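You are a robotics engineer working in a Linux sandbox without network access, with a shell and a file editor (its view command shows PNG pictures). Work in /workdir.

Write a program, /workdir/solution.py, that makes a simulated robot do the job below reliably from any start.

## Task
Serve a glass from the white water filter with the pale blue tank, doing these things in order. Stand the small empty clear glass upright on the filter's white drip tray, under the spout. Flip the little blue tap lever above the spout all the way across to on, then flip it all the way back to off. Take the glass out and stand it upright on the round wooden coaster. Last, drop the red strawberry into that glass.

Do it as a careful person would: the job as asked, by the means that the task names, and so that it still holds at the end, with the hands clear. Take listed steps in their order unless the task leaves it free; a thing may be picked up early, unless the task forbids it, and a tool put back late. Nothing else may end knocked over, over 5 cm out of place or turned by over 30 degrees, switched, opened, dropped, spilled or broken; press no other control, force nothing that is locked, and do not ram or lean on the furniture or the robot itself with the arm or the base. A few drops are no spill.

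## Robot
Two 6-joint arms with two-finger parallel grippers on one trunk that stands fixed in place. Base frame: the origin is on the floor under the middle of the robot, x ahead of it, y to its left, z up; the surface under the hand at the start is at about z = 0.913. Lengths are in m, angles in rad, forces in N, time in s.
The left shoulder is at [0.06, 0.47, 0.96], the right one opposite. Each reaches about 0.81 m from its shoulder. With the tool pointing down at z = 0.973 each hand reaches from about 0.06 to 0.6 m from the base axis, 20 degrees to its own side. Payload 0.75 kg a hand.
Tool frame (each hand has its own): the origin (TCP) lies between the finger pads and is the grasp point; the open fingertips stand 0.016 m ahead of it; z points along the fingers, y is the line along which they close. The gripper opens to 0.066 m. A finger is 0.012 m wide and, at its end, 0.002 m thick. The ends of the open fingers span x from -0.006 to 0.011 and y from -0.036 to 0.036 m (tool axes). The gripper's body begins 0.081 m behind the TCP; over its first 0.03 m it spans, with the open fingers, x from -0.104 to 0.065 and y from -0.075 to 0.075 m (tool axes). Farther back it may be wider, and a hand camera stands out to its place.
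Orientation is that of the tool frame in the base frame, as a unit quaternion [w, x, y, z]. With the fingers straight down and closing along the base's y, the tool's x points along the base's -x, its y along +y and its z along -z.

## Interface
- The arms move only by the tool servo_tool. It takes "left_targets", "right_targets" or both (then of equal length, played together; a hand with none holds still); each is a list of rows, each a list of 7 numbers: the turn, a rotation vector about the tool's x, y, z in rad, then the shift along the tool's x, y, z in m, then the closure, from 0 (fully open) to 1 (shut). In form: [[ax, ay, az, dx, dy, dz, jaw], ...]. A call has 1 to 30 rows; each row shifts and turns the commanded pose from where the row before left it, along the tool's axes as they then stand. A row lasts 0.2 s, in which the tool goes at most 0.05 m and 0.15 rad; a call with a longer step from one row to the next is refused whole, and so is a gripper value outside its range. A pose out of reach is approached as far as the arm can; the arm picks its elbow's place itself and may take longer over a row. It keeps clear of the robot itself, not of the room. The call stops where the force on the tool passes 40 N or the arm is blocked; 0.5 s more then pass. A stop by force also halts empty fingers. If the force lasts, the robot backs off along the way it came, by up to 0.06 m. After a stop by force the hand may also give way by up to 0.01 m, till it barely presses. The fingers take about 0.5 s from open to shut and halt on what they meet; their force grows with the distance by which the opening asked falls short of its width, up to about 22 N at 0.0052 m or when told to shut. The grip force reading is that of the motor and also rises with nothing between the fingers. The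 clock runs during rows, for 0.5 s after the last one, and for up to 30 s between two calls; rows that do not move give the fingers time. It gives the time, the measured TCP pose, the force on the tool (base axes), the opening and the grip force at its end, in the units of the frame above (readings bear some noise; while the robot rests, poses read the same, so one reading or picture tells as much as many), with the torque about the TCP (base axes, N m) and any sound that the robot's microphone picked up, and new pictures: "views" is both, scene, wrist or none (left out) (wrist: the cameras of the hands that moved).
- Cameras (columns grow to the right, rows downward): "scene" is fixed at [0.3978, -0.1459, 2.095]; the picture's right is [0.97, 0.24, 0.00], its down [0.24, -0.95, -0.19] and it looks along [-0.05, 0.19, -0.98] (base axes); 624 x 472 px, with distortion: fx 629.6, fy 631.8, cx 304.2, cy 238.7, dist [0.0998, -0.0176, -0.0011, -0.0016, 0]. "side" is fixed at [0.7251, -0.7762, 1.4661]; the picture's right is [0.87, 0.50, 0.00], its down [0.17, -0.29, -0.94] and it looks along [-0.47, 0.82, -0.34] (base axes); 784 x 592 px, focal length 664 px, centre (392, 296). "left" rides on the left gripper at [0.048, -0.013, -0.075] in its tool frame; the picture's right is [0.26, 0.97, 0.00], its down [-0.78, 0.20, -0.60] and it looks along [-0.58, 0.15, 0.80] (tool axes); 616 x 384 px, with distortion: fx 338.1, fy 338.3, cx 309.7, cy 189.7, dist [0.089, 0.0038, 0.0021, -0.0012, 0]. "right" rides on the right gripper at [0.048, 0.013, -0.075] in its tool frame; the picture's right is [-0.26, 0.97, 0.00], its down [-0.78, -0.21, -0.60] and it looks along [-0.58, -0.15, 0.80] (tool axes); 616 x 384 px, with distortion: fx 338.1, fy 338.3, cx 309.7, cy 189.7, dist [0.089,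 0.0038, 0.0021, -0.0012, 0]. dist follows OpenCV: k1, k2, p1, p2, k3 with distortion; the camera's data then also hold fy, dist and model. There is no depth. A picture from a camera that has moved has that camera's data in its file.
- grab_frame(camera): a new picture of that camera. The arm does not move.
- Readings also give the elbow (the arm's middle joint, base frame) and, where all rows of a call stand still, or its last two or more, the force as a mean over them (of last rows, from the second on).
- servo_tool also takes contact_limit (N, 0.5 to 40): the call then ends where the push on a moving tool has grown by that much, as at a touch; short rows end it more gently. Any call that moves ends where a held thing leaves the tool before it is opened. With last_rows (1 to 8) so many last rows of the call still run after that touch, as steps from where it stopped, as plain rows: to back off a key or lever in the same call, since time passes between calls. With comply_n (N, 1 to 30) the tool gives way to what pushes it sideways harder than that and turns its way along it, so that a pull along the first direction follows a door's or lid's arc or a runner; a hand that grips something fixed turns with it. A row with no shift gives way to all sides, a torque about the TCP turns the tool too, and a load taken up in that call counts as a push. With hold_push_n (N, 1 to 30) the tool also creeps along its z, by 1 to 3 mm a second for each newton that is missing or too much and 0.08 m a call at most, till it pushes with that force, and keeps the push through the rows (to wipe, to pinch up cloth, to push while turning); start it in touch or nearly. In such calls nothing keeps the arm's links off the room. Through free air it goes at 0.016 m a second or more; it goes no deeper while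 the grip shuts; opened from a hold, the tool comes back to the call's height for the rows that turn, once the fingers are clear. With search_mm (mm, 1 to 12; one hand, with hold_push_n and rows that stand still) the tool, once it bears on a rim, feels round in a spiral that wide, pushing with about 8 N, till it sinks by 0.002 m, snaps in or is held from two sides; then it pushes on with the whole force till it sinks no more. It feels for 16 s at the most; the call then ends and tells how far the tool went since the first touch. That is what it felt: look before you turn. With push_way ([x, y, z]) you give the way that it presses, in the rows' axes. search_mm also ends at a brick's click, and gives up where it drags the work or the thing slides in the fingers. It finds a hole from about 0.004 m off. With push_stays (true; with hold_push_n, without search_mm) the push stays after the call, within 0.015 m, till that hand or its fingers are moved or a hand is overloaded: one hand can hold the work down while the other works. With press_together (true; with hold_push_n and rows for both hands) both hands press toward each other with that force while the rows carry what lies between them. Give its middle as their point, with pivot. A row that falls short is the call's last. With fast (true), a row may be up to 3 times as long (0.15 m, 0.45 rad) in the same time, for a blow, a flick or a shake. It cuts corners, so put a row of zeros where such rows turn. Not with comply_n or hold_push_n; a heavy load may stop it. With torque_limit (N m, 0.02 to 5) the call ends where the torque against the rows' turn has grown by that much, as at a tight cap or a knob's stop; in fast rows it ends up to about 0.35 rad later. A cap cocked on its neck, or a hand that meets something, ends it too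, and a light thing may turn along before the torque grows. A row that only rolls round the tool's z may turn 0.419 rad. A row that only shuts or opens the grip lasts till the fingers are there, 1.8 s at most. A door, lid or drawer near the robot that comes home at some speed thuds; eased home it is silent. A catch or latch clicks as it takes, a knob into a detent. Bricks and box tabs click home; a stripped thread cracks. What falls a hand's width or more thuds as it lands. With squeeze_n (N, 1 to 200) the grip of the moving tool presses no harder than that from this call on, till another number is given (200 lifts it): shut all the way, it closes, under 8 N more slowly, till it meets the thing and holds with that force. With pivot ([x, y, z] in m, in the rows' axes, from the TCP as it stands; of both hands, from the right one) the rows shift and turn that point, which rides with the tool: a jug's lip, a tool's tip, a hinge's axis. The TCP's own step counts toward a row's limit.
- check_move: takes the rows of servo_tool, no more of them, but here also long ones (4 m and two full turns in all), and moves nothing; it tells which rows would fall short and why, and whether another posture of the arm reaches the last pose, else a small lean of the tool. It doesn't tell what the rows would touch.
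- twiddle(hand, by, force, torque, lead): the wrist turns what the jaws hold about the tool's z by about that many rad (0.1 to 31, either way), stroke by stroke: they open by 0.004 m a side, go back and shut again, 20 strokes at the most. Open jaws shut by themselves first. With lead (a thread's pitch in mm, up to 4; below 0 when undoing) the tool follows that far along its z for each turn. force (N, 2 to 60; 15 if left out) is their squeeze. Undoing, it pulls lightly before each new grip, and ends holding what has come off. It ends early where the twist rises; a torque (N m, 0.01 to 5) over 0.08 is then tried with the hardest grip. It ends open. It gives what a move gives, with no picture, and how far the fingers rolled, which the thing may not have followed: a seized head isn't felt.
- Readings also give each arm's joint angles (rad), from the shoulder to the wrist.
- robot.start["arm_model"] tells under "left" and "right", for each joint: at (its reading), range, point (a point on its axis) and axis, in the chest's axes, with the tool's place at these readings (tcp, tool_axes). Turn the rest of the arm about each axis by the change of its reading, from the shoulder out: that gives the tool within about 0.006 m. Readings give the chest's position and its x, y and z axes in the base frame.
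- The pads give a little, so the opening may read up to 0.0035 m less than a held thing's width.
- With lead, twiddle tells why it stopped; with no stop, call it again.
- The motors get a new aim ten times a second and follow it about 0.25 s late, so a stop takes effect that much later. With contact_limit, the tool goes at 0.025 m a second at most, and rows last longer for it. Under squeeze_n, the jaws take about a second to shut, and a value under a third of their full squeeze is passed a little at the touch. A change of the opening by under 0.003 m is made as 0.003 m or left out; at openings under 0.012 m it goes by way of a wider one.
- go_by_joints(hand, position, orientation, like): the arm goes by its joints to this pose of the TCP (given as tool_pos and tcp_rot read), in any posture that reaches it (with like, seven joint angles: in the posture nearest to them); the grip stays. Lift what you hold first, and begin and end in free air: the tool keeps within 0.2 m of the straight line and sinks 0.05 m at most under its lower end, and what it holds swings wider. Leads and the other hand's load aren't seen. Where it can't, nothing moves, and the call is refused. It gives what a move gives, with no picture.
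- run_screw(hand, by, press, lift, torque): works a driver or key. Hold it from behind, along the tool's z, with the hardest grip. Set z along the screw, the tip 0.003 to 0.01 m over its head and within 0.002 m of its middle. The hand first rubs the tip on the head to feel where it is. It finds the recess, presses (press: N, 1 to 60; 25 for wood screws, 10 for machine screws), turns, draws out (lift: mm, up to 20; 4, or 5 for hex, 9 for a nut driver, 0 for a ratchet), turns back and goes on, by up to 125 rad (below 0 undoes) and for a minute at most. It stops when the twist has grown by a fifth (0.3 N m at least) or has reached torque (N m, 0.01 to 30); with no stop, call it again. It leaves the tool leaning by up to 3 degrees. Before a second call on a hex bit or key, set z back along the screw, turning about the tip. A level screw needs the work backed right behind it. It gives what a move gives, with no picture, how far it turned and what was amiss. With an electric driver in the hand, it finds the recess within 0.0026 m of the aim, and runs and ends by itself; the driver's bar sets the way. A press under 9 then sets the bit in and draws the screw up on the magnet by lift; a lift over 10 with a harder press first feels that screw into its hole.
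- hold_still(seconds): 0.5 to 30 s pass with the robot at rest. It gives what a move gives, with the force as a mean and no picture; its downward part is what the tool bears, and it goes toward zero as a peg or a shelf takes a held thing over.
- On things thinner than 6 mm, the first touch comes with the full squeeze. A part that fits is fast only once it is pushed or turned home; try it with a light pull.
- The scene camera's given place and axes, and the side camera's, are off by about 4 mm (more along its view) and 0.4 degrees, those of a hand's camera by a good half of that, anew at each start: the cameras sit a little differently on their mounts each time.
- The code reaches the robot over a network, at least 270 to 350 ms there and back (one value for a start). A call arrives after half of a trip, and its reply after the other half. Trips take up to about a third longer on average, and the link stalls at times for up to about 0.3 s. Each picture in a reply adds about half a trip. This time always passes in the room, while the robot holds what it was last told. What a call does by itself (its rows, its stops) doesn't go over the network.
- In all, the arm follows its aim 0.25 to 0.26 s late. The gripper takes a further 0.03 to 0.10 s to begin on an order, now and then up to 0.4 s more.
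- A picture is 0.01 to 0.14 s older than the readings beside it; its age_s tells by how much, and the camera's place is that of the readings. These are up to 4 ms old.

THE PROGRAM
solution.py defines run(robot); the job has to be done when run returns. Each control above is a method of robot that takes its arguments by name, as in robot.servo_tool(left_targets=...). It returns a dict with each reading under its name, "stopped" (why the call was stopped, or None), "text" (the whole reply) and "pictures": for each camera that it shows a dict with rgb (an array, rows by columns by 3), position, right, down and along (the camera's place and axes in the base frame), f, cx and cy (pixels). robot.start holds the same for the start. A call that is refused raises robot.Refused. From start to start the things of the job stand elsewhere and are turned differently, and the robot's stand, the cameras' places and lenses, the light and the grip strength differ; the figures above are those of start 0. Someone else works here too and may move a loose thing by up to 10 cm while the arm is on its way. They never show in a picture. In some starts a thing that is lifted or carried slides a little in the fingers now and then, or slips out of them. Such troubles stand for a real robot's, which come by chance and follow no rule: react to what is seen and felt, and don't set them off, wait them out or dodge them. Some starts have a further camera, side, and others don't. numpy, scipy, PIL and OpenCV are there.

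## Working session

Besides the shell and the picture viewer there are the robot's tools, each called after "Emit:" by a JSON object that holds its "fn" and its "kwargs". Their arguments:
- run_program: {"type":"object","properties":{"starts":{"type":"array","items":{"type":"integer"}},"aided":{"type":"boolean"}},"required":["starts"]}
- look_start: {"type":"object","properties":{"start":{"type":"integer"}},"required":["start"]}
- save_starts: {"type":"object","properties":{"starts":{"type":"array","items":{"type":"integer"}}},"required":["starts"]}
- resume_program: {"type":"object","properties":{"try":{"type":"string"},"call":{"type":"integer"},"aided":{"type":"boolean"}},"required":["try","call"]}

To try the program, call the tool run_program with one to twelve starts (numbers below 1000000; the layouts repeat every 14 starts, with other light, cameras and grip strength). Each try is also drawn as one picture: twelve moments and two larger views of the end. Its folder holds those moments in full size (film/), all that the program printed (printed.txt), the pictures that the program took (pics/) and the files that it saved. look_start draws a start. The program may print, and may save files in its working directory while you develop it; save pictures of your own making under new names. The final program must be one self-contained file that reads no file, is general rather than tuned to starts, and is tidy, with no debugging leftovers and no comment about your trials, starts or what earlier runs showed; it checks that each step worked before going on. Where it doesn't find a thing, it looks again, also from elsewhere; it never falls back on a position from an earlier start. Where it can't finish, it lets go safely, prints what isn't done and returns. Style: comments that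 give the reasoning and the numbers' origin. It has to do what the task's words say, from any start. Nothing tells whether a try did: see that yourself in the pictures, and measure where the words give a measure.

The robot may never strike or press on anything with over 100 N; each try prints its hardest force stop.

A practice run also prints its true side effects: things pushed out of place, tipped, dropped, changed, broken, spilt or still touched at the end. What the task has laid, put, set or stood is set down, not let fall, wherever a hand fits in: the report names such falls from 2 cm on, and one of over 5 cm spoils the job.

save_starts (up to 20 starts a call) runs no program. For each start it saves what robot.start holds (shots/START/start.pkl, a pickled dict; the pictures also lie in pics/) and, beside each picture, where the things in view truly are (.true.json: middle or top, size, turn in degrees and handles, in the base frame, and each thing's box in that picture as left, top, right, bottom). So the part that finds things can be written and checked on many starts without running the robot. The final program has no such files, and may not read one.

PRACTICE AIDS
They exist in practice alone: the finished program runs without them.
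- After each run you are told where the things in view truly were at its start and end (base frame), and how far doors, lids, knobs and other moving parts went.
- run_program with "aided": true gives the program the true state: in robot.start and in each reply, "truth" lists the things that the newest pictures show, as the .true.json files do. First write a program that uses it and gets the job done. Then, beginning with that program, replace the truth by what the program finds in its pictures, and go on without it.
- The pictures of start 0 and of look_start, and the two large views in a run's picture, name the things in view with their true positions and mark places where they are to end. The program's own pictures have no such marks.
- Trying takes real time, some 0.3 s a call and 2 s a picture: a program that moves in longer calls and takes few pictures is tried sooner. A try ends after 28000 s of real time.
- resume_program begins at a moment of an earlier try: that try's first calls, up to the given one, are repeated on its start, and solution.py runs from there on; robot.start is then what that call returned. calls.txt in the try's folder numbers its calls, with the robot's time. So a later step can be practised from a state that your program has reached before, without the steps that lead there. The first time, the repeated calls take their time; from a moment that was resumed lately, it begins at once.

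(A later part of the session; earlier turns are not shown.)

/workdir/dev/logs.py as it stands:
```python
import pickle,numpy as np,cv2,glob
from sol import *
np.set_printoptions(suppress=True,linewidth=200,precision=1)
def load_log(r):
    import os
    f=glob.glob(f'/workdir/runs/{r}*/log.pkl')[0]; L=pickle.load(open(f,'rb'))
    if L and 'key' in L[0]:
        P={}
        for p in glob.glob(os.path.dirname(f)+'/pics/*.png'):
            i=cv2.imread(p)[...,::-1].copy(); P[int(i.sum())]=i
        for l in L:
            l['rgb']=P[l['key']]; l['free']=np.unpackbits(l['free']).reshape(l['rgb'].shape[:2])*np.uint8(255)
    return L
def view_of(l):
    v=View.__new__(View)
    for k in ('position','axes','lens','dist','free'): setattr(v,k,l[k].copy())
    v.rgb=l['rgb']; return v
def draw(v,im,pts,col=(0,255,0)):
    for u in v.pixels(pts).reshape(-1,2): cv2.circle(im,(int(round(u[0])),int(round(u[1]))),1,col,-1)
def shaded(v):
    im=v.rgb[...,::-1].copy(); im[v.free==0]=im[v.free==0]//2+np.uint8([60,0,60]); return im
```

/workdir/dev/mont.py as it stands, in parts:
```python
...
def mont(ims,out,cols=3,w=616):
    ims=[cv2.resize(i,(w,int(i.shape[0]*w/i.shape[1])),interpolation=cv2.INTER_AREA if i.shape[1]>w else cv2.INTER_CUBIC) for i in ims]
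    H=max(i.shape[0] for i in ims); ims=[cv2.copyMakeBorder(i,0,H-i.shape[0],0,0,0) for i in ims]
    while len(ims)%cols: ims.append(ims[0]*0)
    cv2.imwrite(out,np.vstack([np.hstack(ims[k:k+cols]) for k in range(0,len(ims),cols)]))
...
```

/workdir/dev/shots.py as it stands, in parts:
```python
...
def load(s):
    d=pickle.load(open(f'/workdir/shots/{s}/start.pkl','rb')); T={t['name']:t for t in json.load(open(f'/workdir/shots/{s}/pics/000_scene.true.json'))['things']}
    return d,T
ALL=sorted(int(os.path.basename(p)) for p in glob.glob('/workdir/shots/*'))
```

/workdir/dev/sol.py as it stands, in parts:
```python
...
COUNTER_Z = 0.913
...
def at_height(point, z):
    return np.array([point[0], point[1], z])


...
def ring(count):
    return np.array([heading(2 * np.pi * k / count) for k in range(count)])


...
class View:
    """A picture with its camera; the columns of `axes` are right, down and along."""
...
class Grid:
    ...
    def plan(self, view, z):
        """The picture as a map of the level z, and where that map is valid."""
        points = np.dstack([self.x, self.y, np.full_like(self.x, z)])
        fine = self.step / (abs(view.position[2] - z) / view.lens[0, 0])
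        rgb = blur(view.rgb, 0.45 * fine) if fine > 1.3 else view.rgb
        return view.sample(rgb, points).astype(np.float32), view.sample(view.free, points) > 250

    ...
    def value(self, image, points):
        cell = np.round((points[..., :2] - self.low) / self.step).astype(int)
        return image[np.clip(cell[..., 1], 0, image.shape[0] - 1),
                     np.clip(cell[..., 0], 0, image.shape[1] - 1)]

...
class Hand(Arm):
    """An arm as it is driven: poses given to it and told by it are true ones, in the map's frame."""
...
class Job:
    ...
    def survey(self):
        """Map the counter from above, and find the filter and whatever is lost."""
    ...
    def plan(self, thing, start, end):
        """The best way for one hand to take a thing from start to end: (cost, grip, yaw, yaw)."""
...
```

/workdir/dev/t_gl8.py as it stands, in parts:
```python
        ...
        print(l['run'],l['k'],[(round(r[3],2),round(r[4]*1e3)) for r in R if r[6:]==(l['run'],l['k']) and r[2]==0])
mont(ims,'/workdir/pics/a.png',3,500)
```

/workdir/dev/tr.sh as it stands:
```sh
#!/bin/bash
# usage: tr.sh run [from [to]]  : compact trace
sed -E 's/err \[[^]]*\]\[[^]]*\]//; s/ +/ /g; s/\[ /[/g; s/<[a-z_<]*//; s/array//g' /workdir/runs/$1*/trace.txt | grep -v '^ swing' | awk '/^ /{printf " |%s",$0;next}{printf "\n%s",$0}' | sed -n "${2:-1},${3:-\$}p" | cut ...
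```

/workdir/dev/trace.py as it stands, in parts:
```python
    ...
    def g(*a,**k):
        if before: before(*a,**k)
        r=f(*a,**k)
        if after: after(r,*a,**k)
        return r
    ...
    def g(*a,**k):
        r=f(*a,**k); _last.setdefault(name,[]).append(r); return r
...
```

Emit:
{"fn": "run_program", "kwargs": {"starts": [24,32,99,19,51,46,82,73], "aided": true}}

```text
start 24: the program ran to its end; ended at 158 s after 89 calls; force stops 0; side effects: none; picture: runs/025_start24/film.png
truly, at the start (base frame, m): juice glass middle [0.458, -0.045, 0.956], turned -61.0 degrees; water filter stand top [0.5, 0.1, 0.929], turned -90.0 degrees; water filter tap middle [0.524, 0.1, 1.094], turned to -0.0 degrees (shut 0.0, open 38.0); coaster middle [0.311, -0.151, 0.916], turned -133.0 degrees; strawberry middle [0.332, -0.041, 0.93], turned 137.0 degrees; lemon half middle [0.4, -0.65, 0.931], turned -90.0 degrees; batter jug middle [0.59, 0.394, 0.973], turned -120.0 degrees; orange half middle [0.4, -0.75, 0.931], turned -90.0 degrees; water pitcher middle [0.614, -0.337, 0.998], turned -110.0 degrees; grounds cup middle [0.62, -0.5, 0.938], turned -90.0 degrees; teaspoon middle [0.608, -0.62, 0.918], turned -82.0 degrees
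truly, at the end (base frame, m): juice glass middle [0.499, 0.1, 0.972], turned -22.0 degrees; water filter stand top [0.5, 0.1, 0.929], turned -90.0 degrees; water filter tap middle [0.524, 0.1, 1.094], turned to -0.0 degrees (shut 0.0, open 38.0); coaster middle [0.311, -0.151, 0.916], turned -133.0 degrees; strawberry middle [0.332, -0.041, 0.93], turned 137.0 degrees; lemon half middle [0.4, -0.65, 0.931], turned -90.0 degrees; batter jug middle [0.59, 0.394, 0.973], turned -120.0 degrees; orange half middle [0.4, -0.75, 0.931], turned -90.0 degrees; water pitcher middle [0.614, -0.337, 0.998], turned -110.0 degrees; grounds cup middle [0.62, -0.5, 0.938], turned -90.0 degrees; teaspoon middle [0.608, -0.62, 0.918], turned -82.0 degrees
truly, parts that move: water filter tap turns from 0 (shut) to 38 (open) degrees: -0 at the start, -0 to -0 on the way, -0 at the end; waffle iron switch turns from 0 (shut) to 38 (open) degrees: 0 at the start, 0 to 0 on the way, 0 at the end; waffle iron lid turns from 0 (shut) to 100 (open) degrees: -0 at the start, -0 to -0 on the way, -0 at the end; citrus press lever turns from -75 (shut) to 0 (open) degrees: -75 at the start, -75 to -75 on the way, -75 at the end
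Trying to flip the lever on and off: the lever is not to be seen.
Trying to flip the lever on and off: the lever is not to be seen.
Trying to flip the lever on and off: the lever is not to be seen.
Trying to flip the lever on and off: the lever is not to be seen.
Trying to flip the lever on and off: the lever is not to be seen.
Trying to flip the lever on and off: the lever is not to be seen.
Trying to flip the lever on and off: the lever is not to be seen.
Trying to flip the lever on and off: the lever is not to be seen.
Not done: flip the lever on and off; stand the glass on the coaster; drop the strawberry into the glass.

start 32: the program ran to its end; ended at 270 s after 139 calls; force stops 0; side effects: none; picture: runs/025_start32/film.png
truly, at the start (base frame, m): juice glass middle [0.546, -0.117, 0.956], turned -53.0 degrees; water filter stand top [0.5, 0.1, 0.929], turned -90.0 degrees; water filter tap middle [0.524, 0.1, 1.094], turned to -0.0 degrees (shut 0.0, open 38.0); coaster middle [0.306, -0.222, 0.916], turned 159.0 degrees; strawberry middle [0.313, -0.126, 0.93], turned -143.0 degrees; lemon half middle [0.4, -0.65, 0.931], turned -90.0 degrees; batter jug middle [0.59, 0.394, 0.973], turned -120.0 degrees; orange half middle [0.4, -0.75, 0.931], turned -90.0 degrees; water pitcher middle [0.614, -0.337, 0.998], turned -110.0 degrees; grounds cup middle [0.62, -0.5, 0.938], turned -90.0 degrees; teaspoon middle [0.608, -0.62, 0.918], turned -82.0 degrees
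truly, at the end (base frame, m): juice glass middle [0.307, -0.223, 0.962], turned 17.0 degrees; water filter stand top [0.498, 0.102, 0.929], turned -90.0 degrees; water filter tap middle [0.522, 0.102, 1.094], turned to 0.4 degrees (shut 0.0, open 38.0); coaster middle [0.306, -0.222, 0.916], turned 158.0 degrees; strawberry middle [0.303, -0.217, 0.945], turned -149.0 degrees; lemon half middle [0.4, -0.65, 0.931], turned -90.0 degrees; batter jug middle [0.59, 0.394, 0.973], turned -120.0 degrees; orange half middle [0.4, -0.75, 0.931], turned -90.0 degrees; water pitcher middle [0.614, -0.337, 0.998], turned -110.0 degrees; grounds cup middle [0.62, -0.5, 0.938], turned -90.0 degrees; teaspoon middle [0.608, -0.62, 0.918], turned -82.0 degrees
truly, parts that move: water filter tap turns from 0 (shut) to 38 (open) degrees: -0 at the start, -0 to 38 on the way, 0.4 at the end; soda maker head slides from 0 (shut) to 83 (open) mm: 0 at the start, 0 to 0 on the way, 0 at the end; soda maker button slides from 0 (shut) to 4 (open) mm: -0 at the start, -0 to -0 on the way, -0 at the end; waffle iron switch turns from 0 (shut) to 38 (open) degrees: 0 at the start, 0 to 0 on the way, 0 at the end; waffle iron lid turns from 0 (shut) to 100 (open) degrees: -0 at the start, -0 to -0 on the way, -0 at the end
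Trying to stand the glass on the tray: the glass has slid in the fingers.
Done.

start 99: the program ran to its end; ended at 269 s after 138 calls; force stops 0; side effects: none; picture: runs/025_start99/film.png
truly, at the start (base frame, m): juice glass middle [0.529, 0.116, 0.956], turned -54.0 degrees; water filter stand top [0.5, 0.3, 0.929], turned -90.0 degrees; water filter tap middle [0.524, 0.3, 1.094], turned to -0.0 degrees (shut 0.0, open 38.0); coaster middle [0.415, -0.057, 0.916], turned -24.0 degrees; strawberry middle [0.326, 0.101, 0.93], turned -105.0 degrees; lemon half middle [0.4, -0.45, 0.931], turned -90.0 degrees; orange half middle [0.4, -0.55, 0.931], turned -90.0 degrees; orange half middle [0.4, -0.65, 0.931], turned -90.0 degrees; filter tank middle [0.633, 0.3, 1.158], turned -90.0 degrees; batter jug middle [0.59, 0.594, 0.973], turned -120.0 degrees; mug middle [0.579, -0.643, 0.961], turned -130.0 degrees; teaspoon middle [0.608, -0.42, 0.918], turned -82.0 degrees; water filter middle [0.57, 0.3, 0.998], turned -90.0 degrees; coffee bean jar middle [0.67, -0.51, 0.973], turned -90.0 degrees; grounds cup middle [0.62, -0.3, 0.938], turned -90.0 degrees; waffle iron switch middle [0.684, 0.489, 0.935], turned to 0.0 degrees (shut 0.0, open 38.0)
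truly, at the end (base frame, m): juice glass middle [0.414, -0.056, 0.962], turned -63.0 degrees; water filter stand top [0.5, 0.3, 0.929], turned -90.0 degrees; water filter tap middle [0.523, 0.3, 1.094], turned to 0.0 degrees (shut 0.0, open 38.0); coaster middle [0.415, -0.057, 0.916], turned -24.0 degrees; strawberry middle [0.419, -0.06, 0.945], turned -134.0 degrees; lemon half middle [0.4, -0.45, 0.931], turned -90.0 degrees; orange half middle [0.4, -0.55, 0.931], turned -90.0 degrees; orange half middle [0.4, -0.65, 0.931], turned -90.0 degrees; filter tank middle [0.633, 0.3, 1.158], turned -90.0 degrees; batter jug middle [0.59, 0.594, 0.973], turned -120.0 degrees; mug middle [0.579, -0.643, 0.961], turned -130.0 degrees; teaspoon middle [0.608, -0.42, 0.918], turned -82.0 degrees; water filter middle [0.57, 0.3, 0.998], turned -90.0 degrees; coffee bean jar middle [0.67, -0.51, 0.973], turned -90.0 degrees; grounds cup middle [0.62, -0.3, 0.938], turned -90.0 degrees; waffle iron switch middle [0.684, 0.489, 0.935], turned to 0.0 degrees (shut 0.0, open 38.0)
truly, parts that move: water filter tap turns from 0 (shut) to 38 (open) degrees: -0 at the start, -0 to 37.9 on the way, 0 at the end; waffle iron switch turns from 0 (shut) to 38 (open) degrees: 0 at the start, 0 to 0 on the way, 0 at the end; soda maker head slides from 0 (shut) to 83 (open) mm: 0 at the start, 0 to 0 on the way, 0 at the end; waffle iron lid turns from 0 (shut) to 100 (open) degrees: -0 at the start, -0 to -0 on the way, -0 at the end
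Trying to stand the glass on the tray: the glass has moved.
Trying to stand the glass on the tray: the glass is not quite where it was thought to be.
Trying to stand the glass on the coaster: the glass has slid in the fingers.
Done.

start 19: the program ran to its end; ended at 358 s after 188 calls; force stops 0; side effects: none; picture: runs/025_start19/film.png
truly, at the start (base frame, m): juice glass middle [0.495, -0.065, 0.956], turned -174.0 degrees; water filter stand top [0.5, 0.2, 0.929], turned -90.0 degrees; water filter tap middle [0.524, 0.2, 1.094], turned to -0.0 degrees (shut 0.0, open 38.0); coaster middle [0.388, -0.194, 0.916], turned -56.0 degrees; strawberry middle [0.363, 0.002, 0.93], turned -127.0 degrees; lemon half middle [0.4, -0.55, 0.931], turned -90.0 degrees; orange half middle [0.4, -0.65, 0.931], turned -90.0 degrees; batter jug middle [0.59, 0.494, 0.973], turned -120.0 degrees; orange half middle [0.4, -0.75, 0.931], turned -90.0 degrees; grounds cup middle [0.62, -0.4, 0.938], turned -90.0 degrees; teaspoon middle [0.608, -0.52, 0.918], turned -82.0 degrees; filter tank middle [0.633, 0.2, 1.158], turned -90.0 degrees; water pitcher middle [0.614, -0.237, 0.998], turned -110.0 degrees; mug middle [0.579, -0.743, 0.961], turned -130.0 degrees; coffee bean jar middle [0.67, -0.61, 0.973], turned -90.0 degrees; water filter middle [0.57, 0.2, 0.998], turned -90.0 degrees
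truly, at the end (base frame, m): juice glass middle [0.39, -0.187, 0.962], turned -169.0 degrees; water filter stand top [0.499, 0.201, 0.929], turned -90.0 degrees; water filter tap middle [0.523, 0.201, 1.094], turned to 0.2 degrees (shut 0.0, open 38.0); coaster middle [0.388, -0.194, 0.916], turned -56.0 degrees; strawberry middle [0.391, -0.194, 0.945], turned -123.0 degrees; lemon half middle [0.4, -0.55, 0.931], turned -90.0 degrees; orange half middle [0.4, -0.65, 0.931], turned -90.0 degrees; batter jug middle [0.59, 0.494, 0.973], turned -120.0 degrees; orange half middle [0.4, -0.75, 0.931], turned -90.0 degrees; grounds cup middle [0.62, -0.4, 0.938], turned -90.0 degrees; teaspoon middle [0.608, -0.52, 0.918], turned -82.0 degrees; filter tank middle [0.632, 0.2, 1.158], turned -90.0 degrees; water pitcher middle [0.614, -0.237, 0.998], turned -110.0 degrees; mug middle [0.579, -0.743, 0.961], turned -130.0 degrees; coffee bean jar middle [0.67, -0.61, 0.973], turned -90.0 degrees; water filter middle [0.569, 0.2, 0.998], turned -90.0 degrees
truly, parts that move: water filter tap turns from 0 (shut) to 38 (open) degrees: -0 at the start, -0 to 38 on the way, 0.2 at the end; waffle iron switch turns from 0 (shut) to 38 (open) degrees: 0 at the start, 0 to 0 on the way, 0 at the end; soda maker head slides from 0 (shut) to 83 (open) mm: 0 at the start, 0 to 0 on the way, 0 at the end; soda maker button slides from 0 (shut) to 4 (open) mm: -0 at the start, -0 to -0 on the way, -0 at the end; waffle iron lid turns from 0 (shut) to 100 (open) degrees: -0 at the start, -0 to -0 on the way, -0 at the end; citrus press lever turns from -75 (shut) to 0 (open) degrees: -75 at the start, -75 to -75 on the way, -75 at the end
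Trying to stand the glass on the tray: the glass has slid in the fingers.
Trying to stand the glass on the tray: stopped in row 3 (left hand): the held thing left the tool; the commanded pose is now the measured one.
Done.

start 51: the program ran to its end; ended at 269 s after 138 calls; force stops 0; side effects: none; picture: runs/025_start51/film.png
truly, at the start (base frame, m): juice glass middle [0.577, -0.1, 0.956], turned -78.0 degrees; water filter stand top [0.5, 0.15, 0.929], turned -90.0 degrees; water filter tap middle [0.524, 0.15, 1.094], turned to -0.0 degrees (shut 0.0, open 38.0); coaster middle [0.352, -0.098, 0.916], turned -176.0 degrees; strawberry middle [0.321, 0.045, 0.93], turned -172.0 degrees; lemon half middle [0.4, -0.6, 0.931], turned -90.0 degrees; orange half middle [0.4, -0.7, 0.931], turned -90.0 degrees; batter jug middle [0.59, 0.444, 0.973], turned -120.0 degrees; grounds cup middle [0.62, -0.45, 0.938], turned -90.0 degrees; teaspoon middle [0.608, -0.57, 0.918], turned -82.0 degrees; water pitcher middle [0.614, -0.287, 0.998], turned -110.0 degrees; orange half middle [0.4, -0.8, 0.931], turned -90.0 degrees
truly, at the end (base frame, m): juice glass middle [0.352, -0.095, 0.962], turned -56.0 degrees; water filter stand top [0.5, 0.15, 0.929], turned -90.0 degrees; water filter tap middle [0.523, 0.15, 1.094], turned to 0.1 degrees (shut 0.0, open 38.0); coaster middle [0.352, -0.098, 0.916], turned -176.0 degrees; strawberry middle [0.35, -0.1, 0.945], turned -171.0 degrees; lemon half middle [0.4, -0.6, 0.931], turned -90.0 degrees; orange half middle [0.4, -0.7, 0.931], turned -90.0 degrees; batter jug middle [0.59, 0.444, 0.973], turned -120.0 degrees; grounds cup middle [0.62, -0.45, 0.938], turned -90.0 degrees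; teaspoon middle [0.608, -0.57, 0.918], turned -82.0 degrees; water pitcher middle [0.6, -0.27, 0.998], turned -134.0 degrees; orange half middle [0.4, -0.8, 0.931], turned -90.0 degrees
truly, parts that move: water filter tap turns from 0 (shut) to 38 (open) degrees: -0 at the start, -0 to 37.9 on the way, 0.1 at the end; soda maker head slides from 0 (shut) to 83 (open) mm: 0 at the start, 0 to 0 on the way, 0 at the end; soda maker button slides from 0 (shut) to 4 (open) mm: -0 at the start, -0 to -0 on the way, -0 at the end; waffle iron switch turns from 0 (shut) to 38 (open) degrees: 0 at the start, 0 to 0 on the way, 0 at the end; waffle iron lid turns from 0 (shut) to 100 (open) degrees: -0 at the start, -0 to -0 on the way, -0 at the end; citrus press lever turns from -75 (shut) to 0 (open) degrees: -75 at the start, -75 to -75 on the way, -75 at the end
Trying to stand the glass on the tray: the hand does not get to the glass.
Done.

start 46: the program ran to its end; ended at 265 s after 138 calls; force stops 0; side effects: none; picture: runs/025_start46/film.png
truly, at the start (base frame, m): juice glass middle [0.546, -0.117, 0.956], turned -53.0 degrees; water filter stand top [0.5, 0.1, 0.929], turned -90.0 degrees; water filter tap middle [0.524, 0.1, 1.094], turned to -0.0 degrees (shut 0.0, open 38.0); coaster middle [0.306, -0.222, 0.916], turned 159.0 degrees; strawberry middle [0.313, -0.126, 0.93], turned -143.0 degrees; lemon half middle [0.4, -0.65, 0.931], turned -90.0 degrees; batter jug middle [0.59, 0.394, 0.973], turned -120.0 degrees; orange half middle [0.4, -0.75, 0.931], turned -90.0 degrees; water pitcher middle [0.614, -0.337, 0.998], turned -110.0 degrees; grounds cup middle [0.62, -0.5, 0.938], turned -90.0 degrees; teaspoon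 middle [0.608, -0.62, 0.918], turned -82.0 degrees
truly, at the end (base frame, m): juice glass middle [0.307, -0.222, 0.962], turned 7.0 degrees; water filter stand top [0.5, 0.1, 0.929], turned -90.0 degrees; water filter tap middle [0.524, 0.1, 1.094], turned to -0.0 degrees (shut 0.0, open 38.0); coaster middle [0.306, -0.222, 0.916], turned 158.0 degrees; strawberry middle [0.306, -0.214, 0.945], turned -148.0 degrees; lemon half middle [0.4, -0.65, 0.931], turned -90.0 degrees; batter jug middle [0.59, 0.394, 0.973], turned -120.0 degrees; orange half middle [0.4, -0.75, 0.931], turned -90.0 degrees; water pitcher middle [0.614, -0.337, 0.998], turned -110.0 degrees; grounds cup middle [0.62, -0.5, 0.938], turned -90.0 degrees; teaspoon middle [0.608, -0.62, 0.918], turned -82.0 degrees
truly, parts that move: water filter tap turns from 0 (shut) to 38 (open) degrees: -0 at the start, -0 to 37.8 on the way, -0 at the end; soda maker head slides from 0 (shut) to 83 (open) mm: 0 at the start, 0 to 0 on the way, 0 at the end; soda maker button slides from 0 (shut) to 4 (open) mm: -0 at the start, -0 to -0 on the way, -0 at the end; waffle iron switch turns from 0 (shut) to 38 (open) degrees: 0 at the start, 0 to 0 on the way, 0 at the end; waffle iron lid turns from 0 (shut) to 100 (open) degrees: -0 at the start, -0 to -0 on the way, -0 at the end; citrus press lever turns from -75 (shut) to 0 (open) degrees: -75 at the start, -75 to -75 on the way, -75 at the end
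Trying to flip the lever on and off: the lever does not go to on.
Done.

start 82: the program ran to its end; ended at 282 s after 143 calls; force stops 0; side effects: none; picture: runs/025_start82/film.png
truly, at the start (base frame, m): juice glass middle [0.595, -0.131, 0.956], turned -27.0 degrees; water filter stand top [0.55, 0.15, 0.929], turned -90.0 degrees; water filter tap middle [0.574, 0.15, 1.094], turned to -0.0 degrees (shut 0.0, open 38.0); coaster middle [0.374, -0.244, 0.916], turned -145.0 degrees; strawberry middle [0.414, -0.122, 0.93], turned -68.0 degrees; lemon half middle [0.45, -0.6, 0.931], turned -90.0 degrees; orange half middle [0.45, -0.7, 0.931], turned -90.0 degrees; batter jug middle [0.64, 0.444, 0.973], turned -120.0 degrees; grounds cup middle [0.67, -0.45, 0.938], turned -90.0 degrees; orange half middle [0.45, -0.8, 0.931], turned -90.0 degrees; teaspoon middle [0.658, -0.57, 0.918], turned -82.0 degrees; water pitcher middle [0.664, -0.287, 0.998], turned -110.0 degrees
truly, at the end (base frame, m): juice glass middle [0.376, -0.249, 0.962], turned -21.0 degrees; water filter stand top [0.549, 0.15, 0.929], turned -90.0 degrees; water filter tap middle [0.573, 0.15, 1.094], turned to 0.4 degrees (shut 0.0, open 38.0); coaster middle [0.374, -0.244, 0.916], turned -146.0 degrees; strawberry middle [0.38, -0.244, 0.945], turned -70.0 degrees; lemon half middle [0.45, -0.6, 0.931], turned -90.0 degrees; orange half middle [0.45, -0.7, 0.931], turned -90.0 degrees; batter jug middle [0.64, 0.444, 0.973], turned -120.0 degrees; grounds cup middle [0.67, -0.45, 0.938], turned -90.0 degrees; orange half middle [0.45, -0.8, 0.931], turned -90.0 degrees; teaspoon middle [0.658, -0.57, 0.918], turned -82.0 degrees; water pitcher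 middle [0.664, -0.287, 0.998], turned -110.0 degrees
truly, parts that move: water filter tap turns from 0 (shut) to 38 (open) degrees: -0 at the start, -0 to 38 on the way, 0.4 at the end; soda maker head slides from 0 (shut) to 83 (open) mm: 0 at the start, 0 to 0 on the way, 0 at the end; soda maker button slides from 0 (shut) to 4 (open) mm: -0 at the start, -0 to -0 on the way, -0 at the end; waffle iron switch turns from 0 (shut) to 38 (open) degrees: 0 at the start, 0 to 0 on the way, 0 at the end; waffle iron lid turns from 0 (shut) to 100 (open) degrees: -0 at the start, -0 to -0 on the way, -0 at the end; citrus press lever turns from -75 (shut) to 0 (open) degrees: -75 at the start, -75 to -75 on the way, -75 at the end
Done.

start 73: the program ran to its end; ended at 199 s after 99 calls; force stops 0; side effects: none; picture: runs/025_start73/film.png
truly, at the start (base frame, m): juice glass middle [0.415, -0.088, 0.956], turned -178.0 degrees; water filter stand top [0.5, 0.1, 0.929], turned -90.0 degrees; water filter tap middle [0.524, 0.1, 1.094], turned to -0.0 degrees (shut 0.0, open 38.0); coaster middle [0.557, -0.163, 0.916], turned -122.0 degrees; strawberry middle [0.314, -0.121, 0.93], turned -164.0 degrees; lemon half middle [0.4, -0.65, 0.931], turned -90.0 degrees; batter jug middle [0.59, 0.394, 0.973], turned -120.0 degrees; orange half middle [0.4, -0.75, 0.931], turned -90.0 degrees; water pitcher middle [0.614, -0.337, 0.998], turned -110.0 degrees; grounds cup middle [0.62, -0.5, 0.938], turned -90.0 degrees; teaspoon middle [0.608, -0.62, 0.918], turned -82.0 degrees
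truly, at the end (base frame, m): juice glass middle [0.558, -0.163, 0.962], turned 161.0 degrees; water filter stand top [0.497, 0.101, 0.929], turned -90.0 degrees; water filter tap middle [0.521, 0.101, 1.094], turned to -0.0 degrees (shut 0.0, open 38.0); coaster middle [0.557, -0.163, 0.916], turned -122.0 degrees; strawberry middle [0.557, -0.17, 0.945], turned -166.0 degrees; lemon half middle [0.4, -0.65, 0.931], turned -90.0 degrees; batter jug middle [0.59, 0.394, 0.973], turned -120.0 degrees; orange half middle [0.4, -0.75, 0.931], turned -90.0 degrees; water pitcher middle [0.614, -0.337, 0.998], turned -110.0 degrees; grounds cup middle [0.62, -0.5, 0.938], turned -90.0 degrees; teaspoon middle [0.608, -0.62, 0.918], turned -82.0 degrees
truly, parts that move: water filter tap turns from 0 (shut) to 38 (open) degrees: -0 at the start, -0 to 37.8 on the way, -0 at the end; waffle iron switch turns from 0 (shut) to 38 (open) degrees: 0 at the start, 0 to 0 on the way, 0 at the end; waffle iron lid turns from 0 (shut) to 100 (open) degrees: -0 at the start, -0 to -0 on the way, -0 at the end; soda maker head slides from 0 (shut) to 83 (open) mm: 0 at the start, 0 to 0 on the way, 0 at the end
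Done.
```

```bash
cd /workdir; W=220 dev/tr.sh 025_start51 1 32; grep swing runs/025_start51/trace.txt | head -8
```

```text
SURVEY [493. 151.1 0. ] -0.2 [('glass', ([569. , -100.5, 913. ])), ('coaster', ([344., -98., 913.])), ('strawberry', ([312., 46., 913.]))]
PICK glass right 35 70 [569. -100.5 913. ]
#0 come_near r t8 p [530 -187 1082] F19 w65.4/0  | glass [-1.6 1. ] [(0.7, 2), (0.34, 99)]
#1 close_in r t11 p [544 -161 1082] miss [-1.4 -0.8 32.9] 5.0 F23 w65.4/0  | glass [-0.1 0.1] [(0.73, 0), (0.41, 110)]
#2 close_in r t14 p [544 -157 1082] miss [-1.3 3.8 32.9] 5.1 F28 w65.4/0  | glass [-0.1 0.1] [(0.73, 0), (0.36, 129)]
#3 close_in r t16 p [543 -158 1082] miss [-1.6 2.7 33. ] 5.2 F30 w65.4/0  | glass [-0. -0.1] [(0.74, 0), (0.47, 112)]
TROUBLE the hand does not get to the glass
PICK glass right 45 20 [567.1 -99.3 913. ]
#4 come_near r t32 p [500 -120 1083] miss [-25.9 103.2 -83.4] 52.3 F8 w66.0/0  | glass [-0.2 0.3] [(0.75, 0), (0.32, 21)]
#5 close_in r t34 p [519 -120 1042] miss [0.2 -3.3 -16.3] 2.3 F8 w66.0/0  | glass [0.1 0.3] [(0.74, 0), (0.29, 61)]
#6 close_in r t36 p [520 -117 1058] miss [1.4 -0.7 0.2] 0.2 F7 w66.0/0  | glass [0.3 -0.4] [(0.71, 0), (0.27, 52)]
#7 close_in r t39 p [534 -111 1034] miss [2.5 0.9 -1.2] 0.3 F7 w66.0/0  | glass [-0.1 -0.2] [(0.7, 0), (0.29, 59)]
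#8 close_in r t41 p [543 -110 1011] miss [0.7 -1.4 -4. ] 0.7 F19 w66.0/0  | glass [-0.1 0.3] [(0.7, 0), (0.35, 55)]
#9 close_in r t43 p [550 -105 999] miss [0.1 0.5 -1.5] 0.3 F20 w66.0/0  | glass [0.2 0.4] [(0.66, 0), (0.33, 52)]
#10 close_in r t45 p [557 -102 987] miss [-0. 0.3 -0.7] 0.5 F19 w66.0/0  | glass [-0.2 0.5] [(0.67, 1)]
#11 close_in r t47 p [564 -100 976] miss [0.9 -0.3 -0.4] 0.5 F19 w66.0/0  | glass [0.1 0.5] [(0.5, 1), (0.25, 15)]
#12 pick r t50 p [565 -99 976] F18 w52.7/25  | hold 0.68 [2.7 0.7 -62.9] foot [567.6 -97.9 913.1]
CARRY [505. -35. 913.] 20
#13 go_with_load r t52 p [564 -101 994] miss [-1.6 -1.2 -12.2] 1.3 F11 w52.7/26  | hold 0.66 [4.7 0.3 -62.9] foot [566.7 -98.9 931.3]
#14 go_with_load r t54 p [530 -70 999] miss [-2.3 -1.9 -7.3] 1.2 F26 w52.7/26  | hold 0.58 [5. 0.4 -63.9] foot [533. -68.8 935.1]
#15 go_with_load r t56 p [499 -37 1006] miss [-1.4 0.2 -1.4] 0.4 F23 w52.7/25  | hold 0.74 [3.5 0.4 -63. ] foot [501.8 -35.4 943. ]
#17 go_with_load2<fetch<glass_to_tray r t59 p [501 -37 976] miss [-1.2 -0.1 -4.9] 0.6 F5 w52.7/26  | hold 0.62 [4.4 2.2 -58.4] foot [503.5 -33.2 917.7]
#18 go_with_load2<fetch<glass_to_tray r t60 p [502 -36 975] miss [0.2 2.2 7.2] 1.1 F19 w52.7/25  | hold 0.63 [2.4 1.8 -56.5] foot [504.1 -33.5 918.1]
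#19 set_down2<fetch<glass_to_tray r t65 p [451 -56 1066] miss [0.1 0.6 -0.3] 0.4 F9 w65.7/0  | glass [0.2 -2.7] [(0.7, 3), (0.31, 107)]
PICK glass left 35 -30 [504.3 -36.1 913. ]
#20 come_near l t79 p [423 16 1065] F13 w66.0/0  | glass [0.2 0.6] [(0.69, 1), (0.29, 50)]
#21 close_in l t82 p [447 -2 1049] miss [-0.7 0.9 0.2] 0.3 F17 w66.0/0  | glass [-0.6 0.3] [(0.69, 1), (0.31, 131)]
#22 close_in l t84 p [462 -12 1028] miss [-0.2 -0.1 -0.3] 0.1 F17 w66.0/0  | glass [-0. 0.1] [(0.7, 0), (0.41, 106)]
#23 close_in l t87 p [476 -20 1009] miss [0.7 -1.1 -1.6] 0.2 F17 w66.0/0  | glass [0.2 -0.3] [(0.69, 0), (0.36, 100)]
#24 close_in l t89 p [485 -25 997] miss [0.1 -0.5 -0.8] 0.2 F18 w66.0/0  | glass [0.1 0.1] [(0.7, 0), (0.32, 95)]
#25 close_in l t92 p [493 -29 985] miss [-0.4 -0. -0.8] 0.3 F19 w66.0/0  | glass [0.1 0.4] [(0.69, 0), (0.3, 32)]
  swing r [ 9 -1 85 26 82 54]
  swing r [ 18  17  80  52  55 107]
  swing r [20 15 69 32 66 68]
  swing r [26 15 70 18 62 15]
  swing r [ 32  16  72   4  58 -38]
  swing r [ 38  16  73 -10  54 -91]
  swing r [  44   16   75  -24   50 -144]
  swing r [ 36   6  80 -21  71 -87]
```

View /workdir/runs/025_start51/film.png

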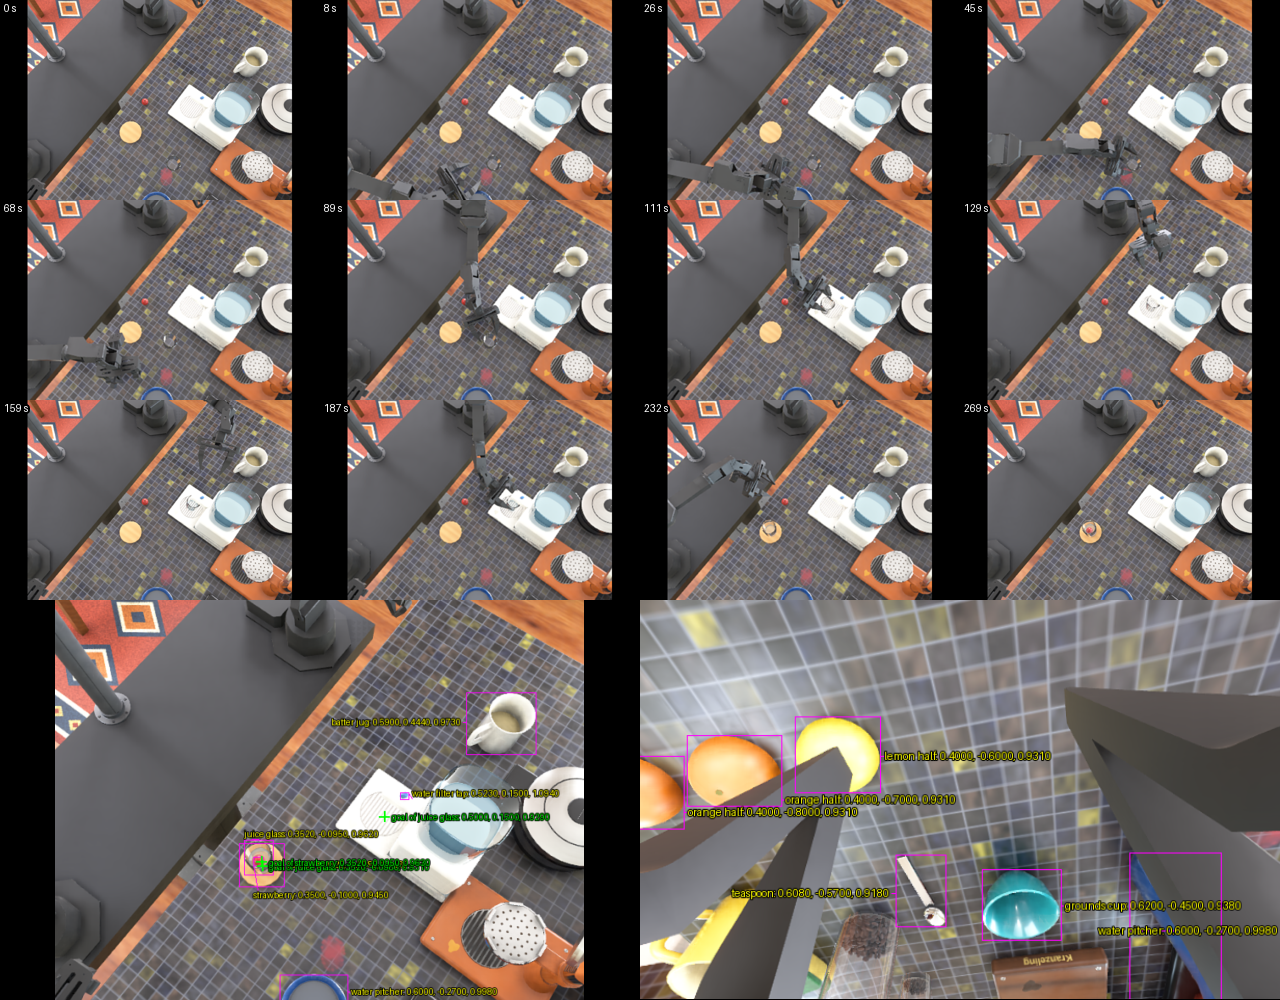

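```bash
cd /workdir/dev; cat t_clear.py shots.py t_plan.py t_sv.py mont.py; python3 - <<'EOF'
from shots import *
d,T=load(51)
import json,glob
names={}
for s in ALL:
    for f in glob.glob(f'/workdir/shots/{s}/pics/*.true.json'):
        j=json.load(open(f))
        for t in (j if isinstance(j,list) else j.get('things',j)):
            names.setdefault(t['name'],[]).append((s,t))
for n,l in names.items():
    print(n,len(l),{k:v for k,v in l[0][1].items() if k not in('name','box')},l[0][0])
EOF
```

```text
from logs import *
from shots import *
class R:
    Refused=ValueError
    def __init__(s,d): s.start=d
    def grab_frame(s,camera): return {'pictures':{camera:s.start['pictures'][camera]}}
def gaps(r,pose,side,w):
    b=hand_balls(side,w); c=pose[1]+b[:,:3]@pose[0].T; own=r.filter.to_own(c)
    return round(1e3*min((box_gap(own,*bx)-b[:,3]).min() for bx in FILTER_BOXES.values())), round(1e3*(cylinder_gap(own,TANK_FOOT,TANK_R,TANK_H)-b[:,3]).min())
for s in (0,1,2,8,11,12,13):
    d,T=load(s); j=Job(R(d)); j.survey(); r=j.room; r.glass.foot=j.under_spout()
    def cn(grip,yaw,find):
        st=np.r_[j.lever.foot,yaw]
        print(s,'lever',grip.hand.side,round(grip.dip/DEG),round(yaw/DEG),[gaps(r,grip.pose(st,b),grip.hand.side,w) for b,w in ((.13,.066),(.11,.066),(.07,.02),(0,.02))],end=' '); raise Trouble()
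    j.come_near=cn
    try: j.reach_lever()
    except Trouble: pass
    c,grip,yaw,_=j.plan(r.glass,r.glass.foot,j.on_coaster())
    if grip: print('glass',grip.hand.side,round(grip.dip/DEG),round(yaw/DEG),[gaps(r,grip.pose(np.r_[r.glass.foot,yaw],b),grip.hand.side,.066) for b in (.13,.07,0)])
    else: print()
import pickle,json,glob,os
def load(s):
    d=pickle.load(open(f'/workdir/shots/{s}/start.pkl','rb')); T={t['name']:t for t in json.load(open(f'/workdir/shots/{s}/pics/000_scene.true.json'))['things']}
    return d,T
ALL=sorted(int(os.path.basename(p)) for p in glob.glob('/workdir/shots/*'))
from logs import *
from shots import *
import sys,time
class R:
    Refused=ValueError
    def __init__(s,d): s.start=d
    def grab_frame(s,camera): return {'pictures':{camera:s.start['pictures'][camera]}}
def show(p): return f"{p[0]:.1f} {p[1].hand.side[0]} d{p[1].dip/DEG:.0f} {p[2]/DEG:.0f}>{p[3]/DEG:.0f}" if p[1] else 'none'
for s in map(int,sys.argv[1:]):
    d,T=load(s); j=Job(R(d)); t=time.time(); j.survey(); r=j.room; o=[f'{s} survey {time.time()-t:.1f}s glass off {apart(r.glass.foot,T["juice glass"]["centre"])*1e3:.0f}']
    if apart(r.glass.foot,T["juice glass"]["centre"])>.025: r.glass.foot=at_height(T["juice glass"]["centre"],COUNTER_Z)
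    for thing,tg in ((r.glass,j.under_spout),(r.glass,j.on_coaster),(r.berry,j.over_glass)):
        p=j.plan(thing,thing.foot,tg()); x=show(p)
        if p[0]>5:
            t=time.time(); c,sp=j.relay_spot(thing,tg())
            x+=f' [relay {c:.1f} {time.time()-t:.1f}s'+(f' {sp[:2]*100} {show(j.plan(thing,thing.foot,sp))}; {show(j.plan(thing,sp,tg()))}]' if sp is not None else ']')
        o.append(x); thing.foot=tg()
    print(' | '.join(o))
from logs import *
from shots import *
import sys
class R:
    class Refused(Exception): pass
    def __init__(s,d): s.start=d
    def grab_frame(s,camera): return {'pictures':s.start['pictures']}
S=[]
for s in ([int(a) for a in sys.argv[1:]] or ALL):
    d,T=load(s); j=Job(R(d)); j.survey(); r=j.room; v=j.picture('scene'); mid=np.array([.42,0,COUNTER_Z]); row=[]
    for t in (r.coaster,r.berry):
        pl=find_outline(v,t.colour,t.outline(mid),mid,.55,.002,4)
        q=[(sc*roundness(v,f+UP*t.height/2,t.radius),apart(f,T[t.name]['centre'])<.025) for sc,f in pl if f[0]<.75]
        row+=[max([a for a,b in q if b],default=0),max([a for a,b in q if not b],default=0)]
    S.append(row)
    gl=[k for k in T if 'glass' in k][0]
    e=[None if t.foot is None else round(apart(t.foot,T[n]['centre'])*1e3) for t,n in ((r.glass,gl),(r.coaster,'coaster'),(r.berry,'strawberry'))]
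    if any(x is None or x>20 for x in e) or not all(h.calibrated for h in j.hands) or row[0]<row[1]+.15 or row[2]<row[3]+.15: print(s,e,np.array(row)*100,[h.calibrated for h in j.hands])
print(np.percentile(S,[0,10,50,90,100],axis=0)*100)
import sys,cv2,numpy as np,os
def mont(ims,out,cols=3,w=616):
    ims=[cv2.resize(i,(w,int(i.shape[0]*w/i.shape[1])),interpolation=cv2.INTER_AREA if i.shape[1]>w else cv2.INTER_CUBIC) for i in ims]
    H=max(i.shape[0] for i in ims); ims=[cv2.copyMakeBorder(i,0,H-i.shape[0],0,0,0) for i in ims]
    while len(ims)%cols: ims.append(ims[0]*0)
    cv2.imwrite(out,np.vstack([np.hstack(ims[k:k+cols]) for k in range(0,len(ims),cols)]))
if __name__=='__main__':
    ims=[]
    for f in sys.argv[4:]:
        i=cv2.imread(f); cv2.putText(i,os.path.basename(f),(5,18),0,0.6,(0,255,0),2); ims.append(i)
    mont(ims,sys.argv[1],int(sys.argv[2]),int(sys.argv[3]))
juice glass 480 {'centre': [0.467, 0.016, 0.956], 'size': [0.058, 0.058, 0.085], 'yaw': -62.0, 'tilt': 0, 'foot_top_z': [0.913, 0.998]} 0
water filter stand 480 {'top': [0.5, 0.2, 0.929], 'size': [0.1, 0.1], 'yaw': -90.0} 0
water filter tap 480 {'centre': [0.524, 0.2, 1.094], 'handles': [[0.526, 0.2, 1.099]], 'moves': 'turns', 'axis': [0.0, -1.0, 0.0], 'pivot': [0.52, 0.2, 1.083], 'now': -0.0, 'shut_open': [0.0, 38.0]} 0
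coaster 480 {'centre': [0.311, -0.142, 0.916], 'size': [0.096, 0.096, 0.006], 'yaw': -33.0, 'tilt': 0, 'foot_top_z': [0.913, 0.919]} 0
strawberry 480 {'centre': [0.302, 0.034, 0.93], 'size': [0.03, 0.03, 0.034], 'yaw': -139.0, 'tilt': 0, 'foot_top_z': [0.913, 0.947]} 0
lemon half 480 {'centre': [0.4, -0.55, 0.931], 'size': [0.076, 0.076, 0.036], 'yaw': -90.0, 'tilt': 0, 'foot_top_z': [0.913, 0.949]} 0
orange half 720 {'centre': [0.4, -0.65, 0.931], 'size': [0.076, 0.076, 0.036], 'yaw': -90.0, 'tilt': 0, 'foot_top_z': [0.913, 0.949]} 0
batter jug 480 {'centre': [0.59, 0.494, 0.973], 'size': [0.133, 0.09, 0.121], 'yaw': -120.0, 'tilt': 0, 'foot_top_z': [0.913, 1.034]} 0
grounds cup 480 {'centre': [0.62, -0.4, 0.938], 'size': [0.09, 0.09, 0.051], 'yaw': -90.0, 'tilt': 0, 'foot_top_z': [0.913, 0.964]} 0
teaspoon 448 {'centre': [0.608, -0.52, 0.918], 'size': [0.027, 0.131, 0.01], 'yaw': -82.0, 'tilt': 0, 'foot_top_z': [0.913, 0.923]} 0
filter tank 144 {'centre': [0.633, 0.2, 1.158], 'size': [0.132, 0.131, 0.15], 'yaw': -90.0, 'tilt': 0, 'foot_top_z': [1.083, 1.233]} 0
water pitcher 408 {'centre': [0.614, -0.237, 0.998], 'size': [0.152, 0.11, 0.171], 'yaw': -110.0, 'tilt': 0, 'foot_top_z': [0.913, 1.084]} 0
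mug 144 {'centre': [0.579, -0.743, 0.961], 'size': [0.117, 0.084, 0.095], 'yaw': -130.0, 'tilt': 0, 'foot_top_z': [0.913, 1.008]} 0
coffee bean jar 144 {'centre': [0.67, -0.61, 0.973], 'size': [0.08, 0.08, 0.12], 'yaw': -90.0, 'tilt': 0, 'foot_top_z': [0.913, 1.033]} 0
water filter 108 {'centre': [0.57, 0.3, 0.998], 'size': [0.17, 0.28, 0.17], 'yaw': -90.0, 'tilt': 0, 'foot_top_z': [0.913, 1.083]} 1
waffle iron switch 72 {'centre': [0.684, 0.489, 0.935], 'handles': [[0.679, 0.491, 0.935]], 'moves': 'turns', 'axis': [0.0, 0.0, 1.0], 'pivot': [0.695, 0.485, 0.935], 'now': 0.0, 'shut_open': [0.0, 38.0]} 1
```

```bash
cd /workdir/dev; cat > t_cl.py <<'EOF'
from logs import *
from shots import *
from mont import mont
import sys
class R:
    class Refused(Exception): pass
    def __init__(s,d): s.start=d
    def grab_frame(s,camera): return {'pictures':s.start['pictures']}
Hand.calibrate=lambda s,p:None
rows=[];ims={}
for s in ([int(a) for a in sys.argv[1:]] or ALL):
    d,T=load(s); j=Job(R(d)); j.survey(); r=j.room; c=r.counter; g=c.grid
    st=np.array(T['water filter stand']['top']); off=at_height(r.filter.origin-st,0)
    P=st+(.114,-.437,0)+off; B=st+(.09,.294,0)+off
    pg=g.value(c.clutter_gap,P+ring(24)*.055).max(); bg=g.value(c.clutter_gap,B+ring(24)*.045).max()
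    tg=[g.value(c.clutter_gap,np.array(T[n]['centre'])+off) for n in('juice glass','coaster','strawberry')]
    rows.append((s,pg,bg,min(tg)))
    rgb,_=g.plan(View(d['pictures']['scene']),COUNTER_Z); im=np.uint8(rgb)[...,::-1].copy(); im[c.clutter_gap==0]=im[c.clutter_gap==0]//2+np.uint8([0,0,120]); im[c.edge_gap==0]=im[c.edge_gap==0]//2+np.uint8([90,0,0])
    for p,rr in((P,.055),(B,.045)): cv2.circle(im,tuple(int(x) for x in (p[:2]-g.low)/g.step),int(rr/g.step),(0,255,0),2)
    im=np.ascontiguousarray(im.transpose(1,0,2)[::-1,::-1]); cv2.putText(im,f'{s} {pg*1e3:.0f} {bg*1e3:.0f}',(5,28),0,1,(0,255,0),2); ims[s]=im
rows.sort(key=lambda r:-max(r[1],r[2])); print([(r[0],round(r[1]*1e3),round(r[2]*1e3)) for r in rows[:40]])
print('things near clutter',[(r[0],round(r[3]*1e3)) for r in sorted(rows,key=lambda r:r[3])[:10]])
mont([ims[r[0]] for r in rows[:16]],'/workdir/pics/a.png',4,400)
EOF
time python3 t_cl.py
```

```text
[(67, 378, 28), (10, 340, 34), (51, 339, 30), (59, 339, 28), (74, 339, 26), (70, 337, 30), (26, 24, 240), (109, 24, 236), (76, 16, 233), (73, 62, 28), (71, 16, 58), (57, 52, 40), (11, 18, 52), (63, 14, 46), (82, 19, 46), (0, 44, 30), (99, 22, 34), (15, 17, 31), (35, 3, 31), (83, 31, 24), (14, 30, 26), (56, 30, 18), (29, 4, 30), (58, 19, 30), (79, 17, 30), (86, 15, 30), (91, 14, 30), (119, 29, 30), (46, 30, 24), (113, 29, 22), (103, 20, 29), (104, 29, 20), (19, 26, 28), (7, 28, 28), (13, 28, 22), (49, 6, 28), (50, 28, 22), (85, 0, 28), (21, 18, 28), (23, 17, 28)]
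things near clutter [(40, 101), (82, 103), (26, 104), (68, 104), (12, 105), (54, 105), (110, 105), (96, 105), (17, 113), (115, 114)]
real	2m32.140s
user	2m26.493s
sys	0m18.894s
```

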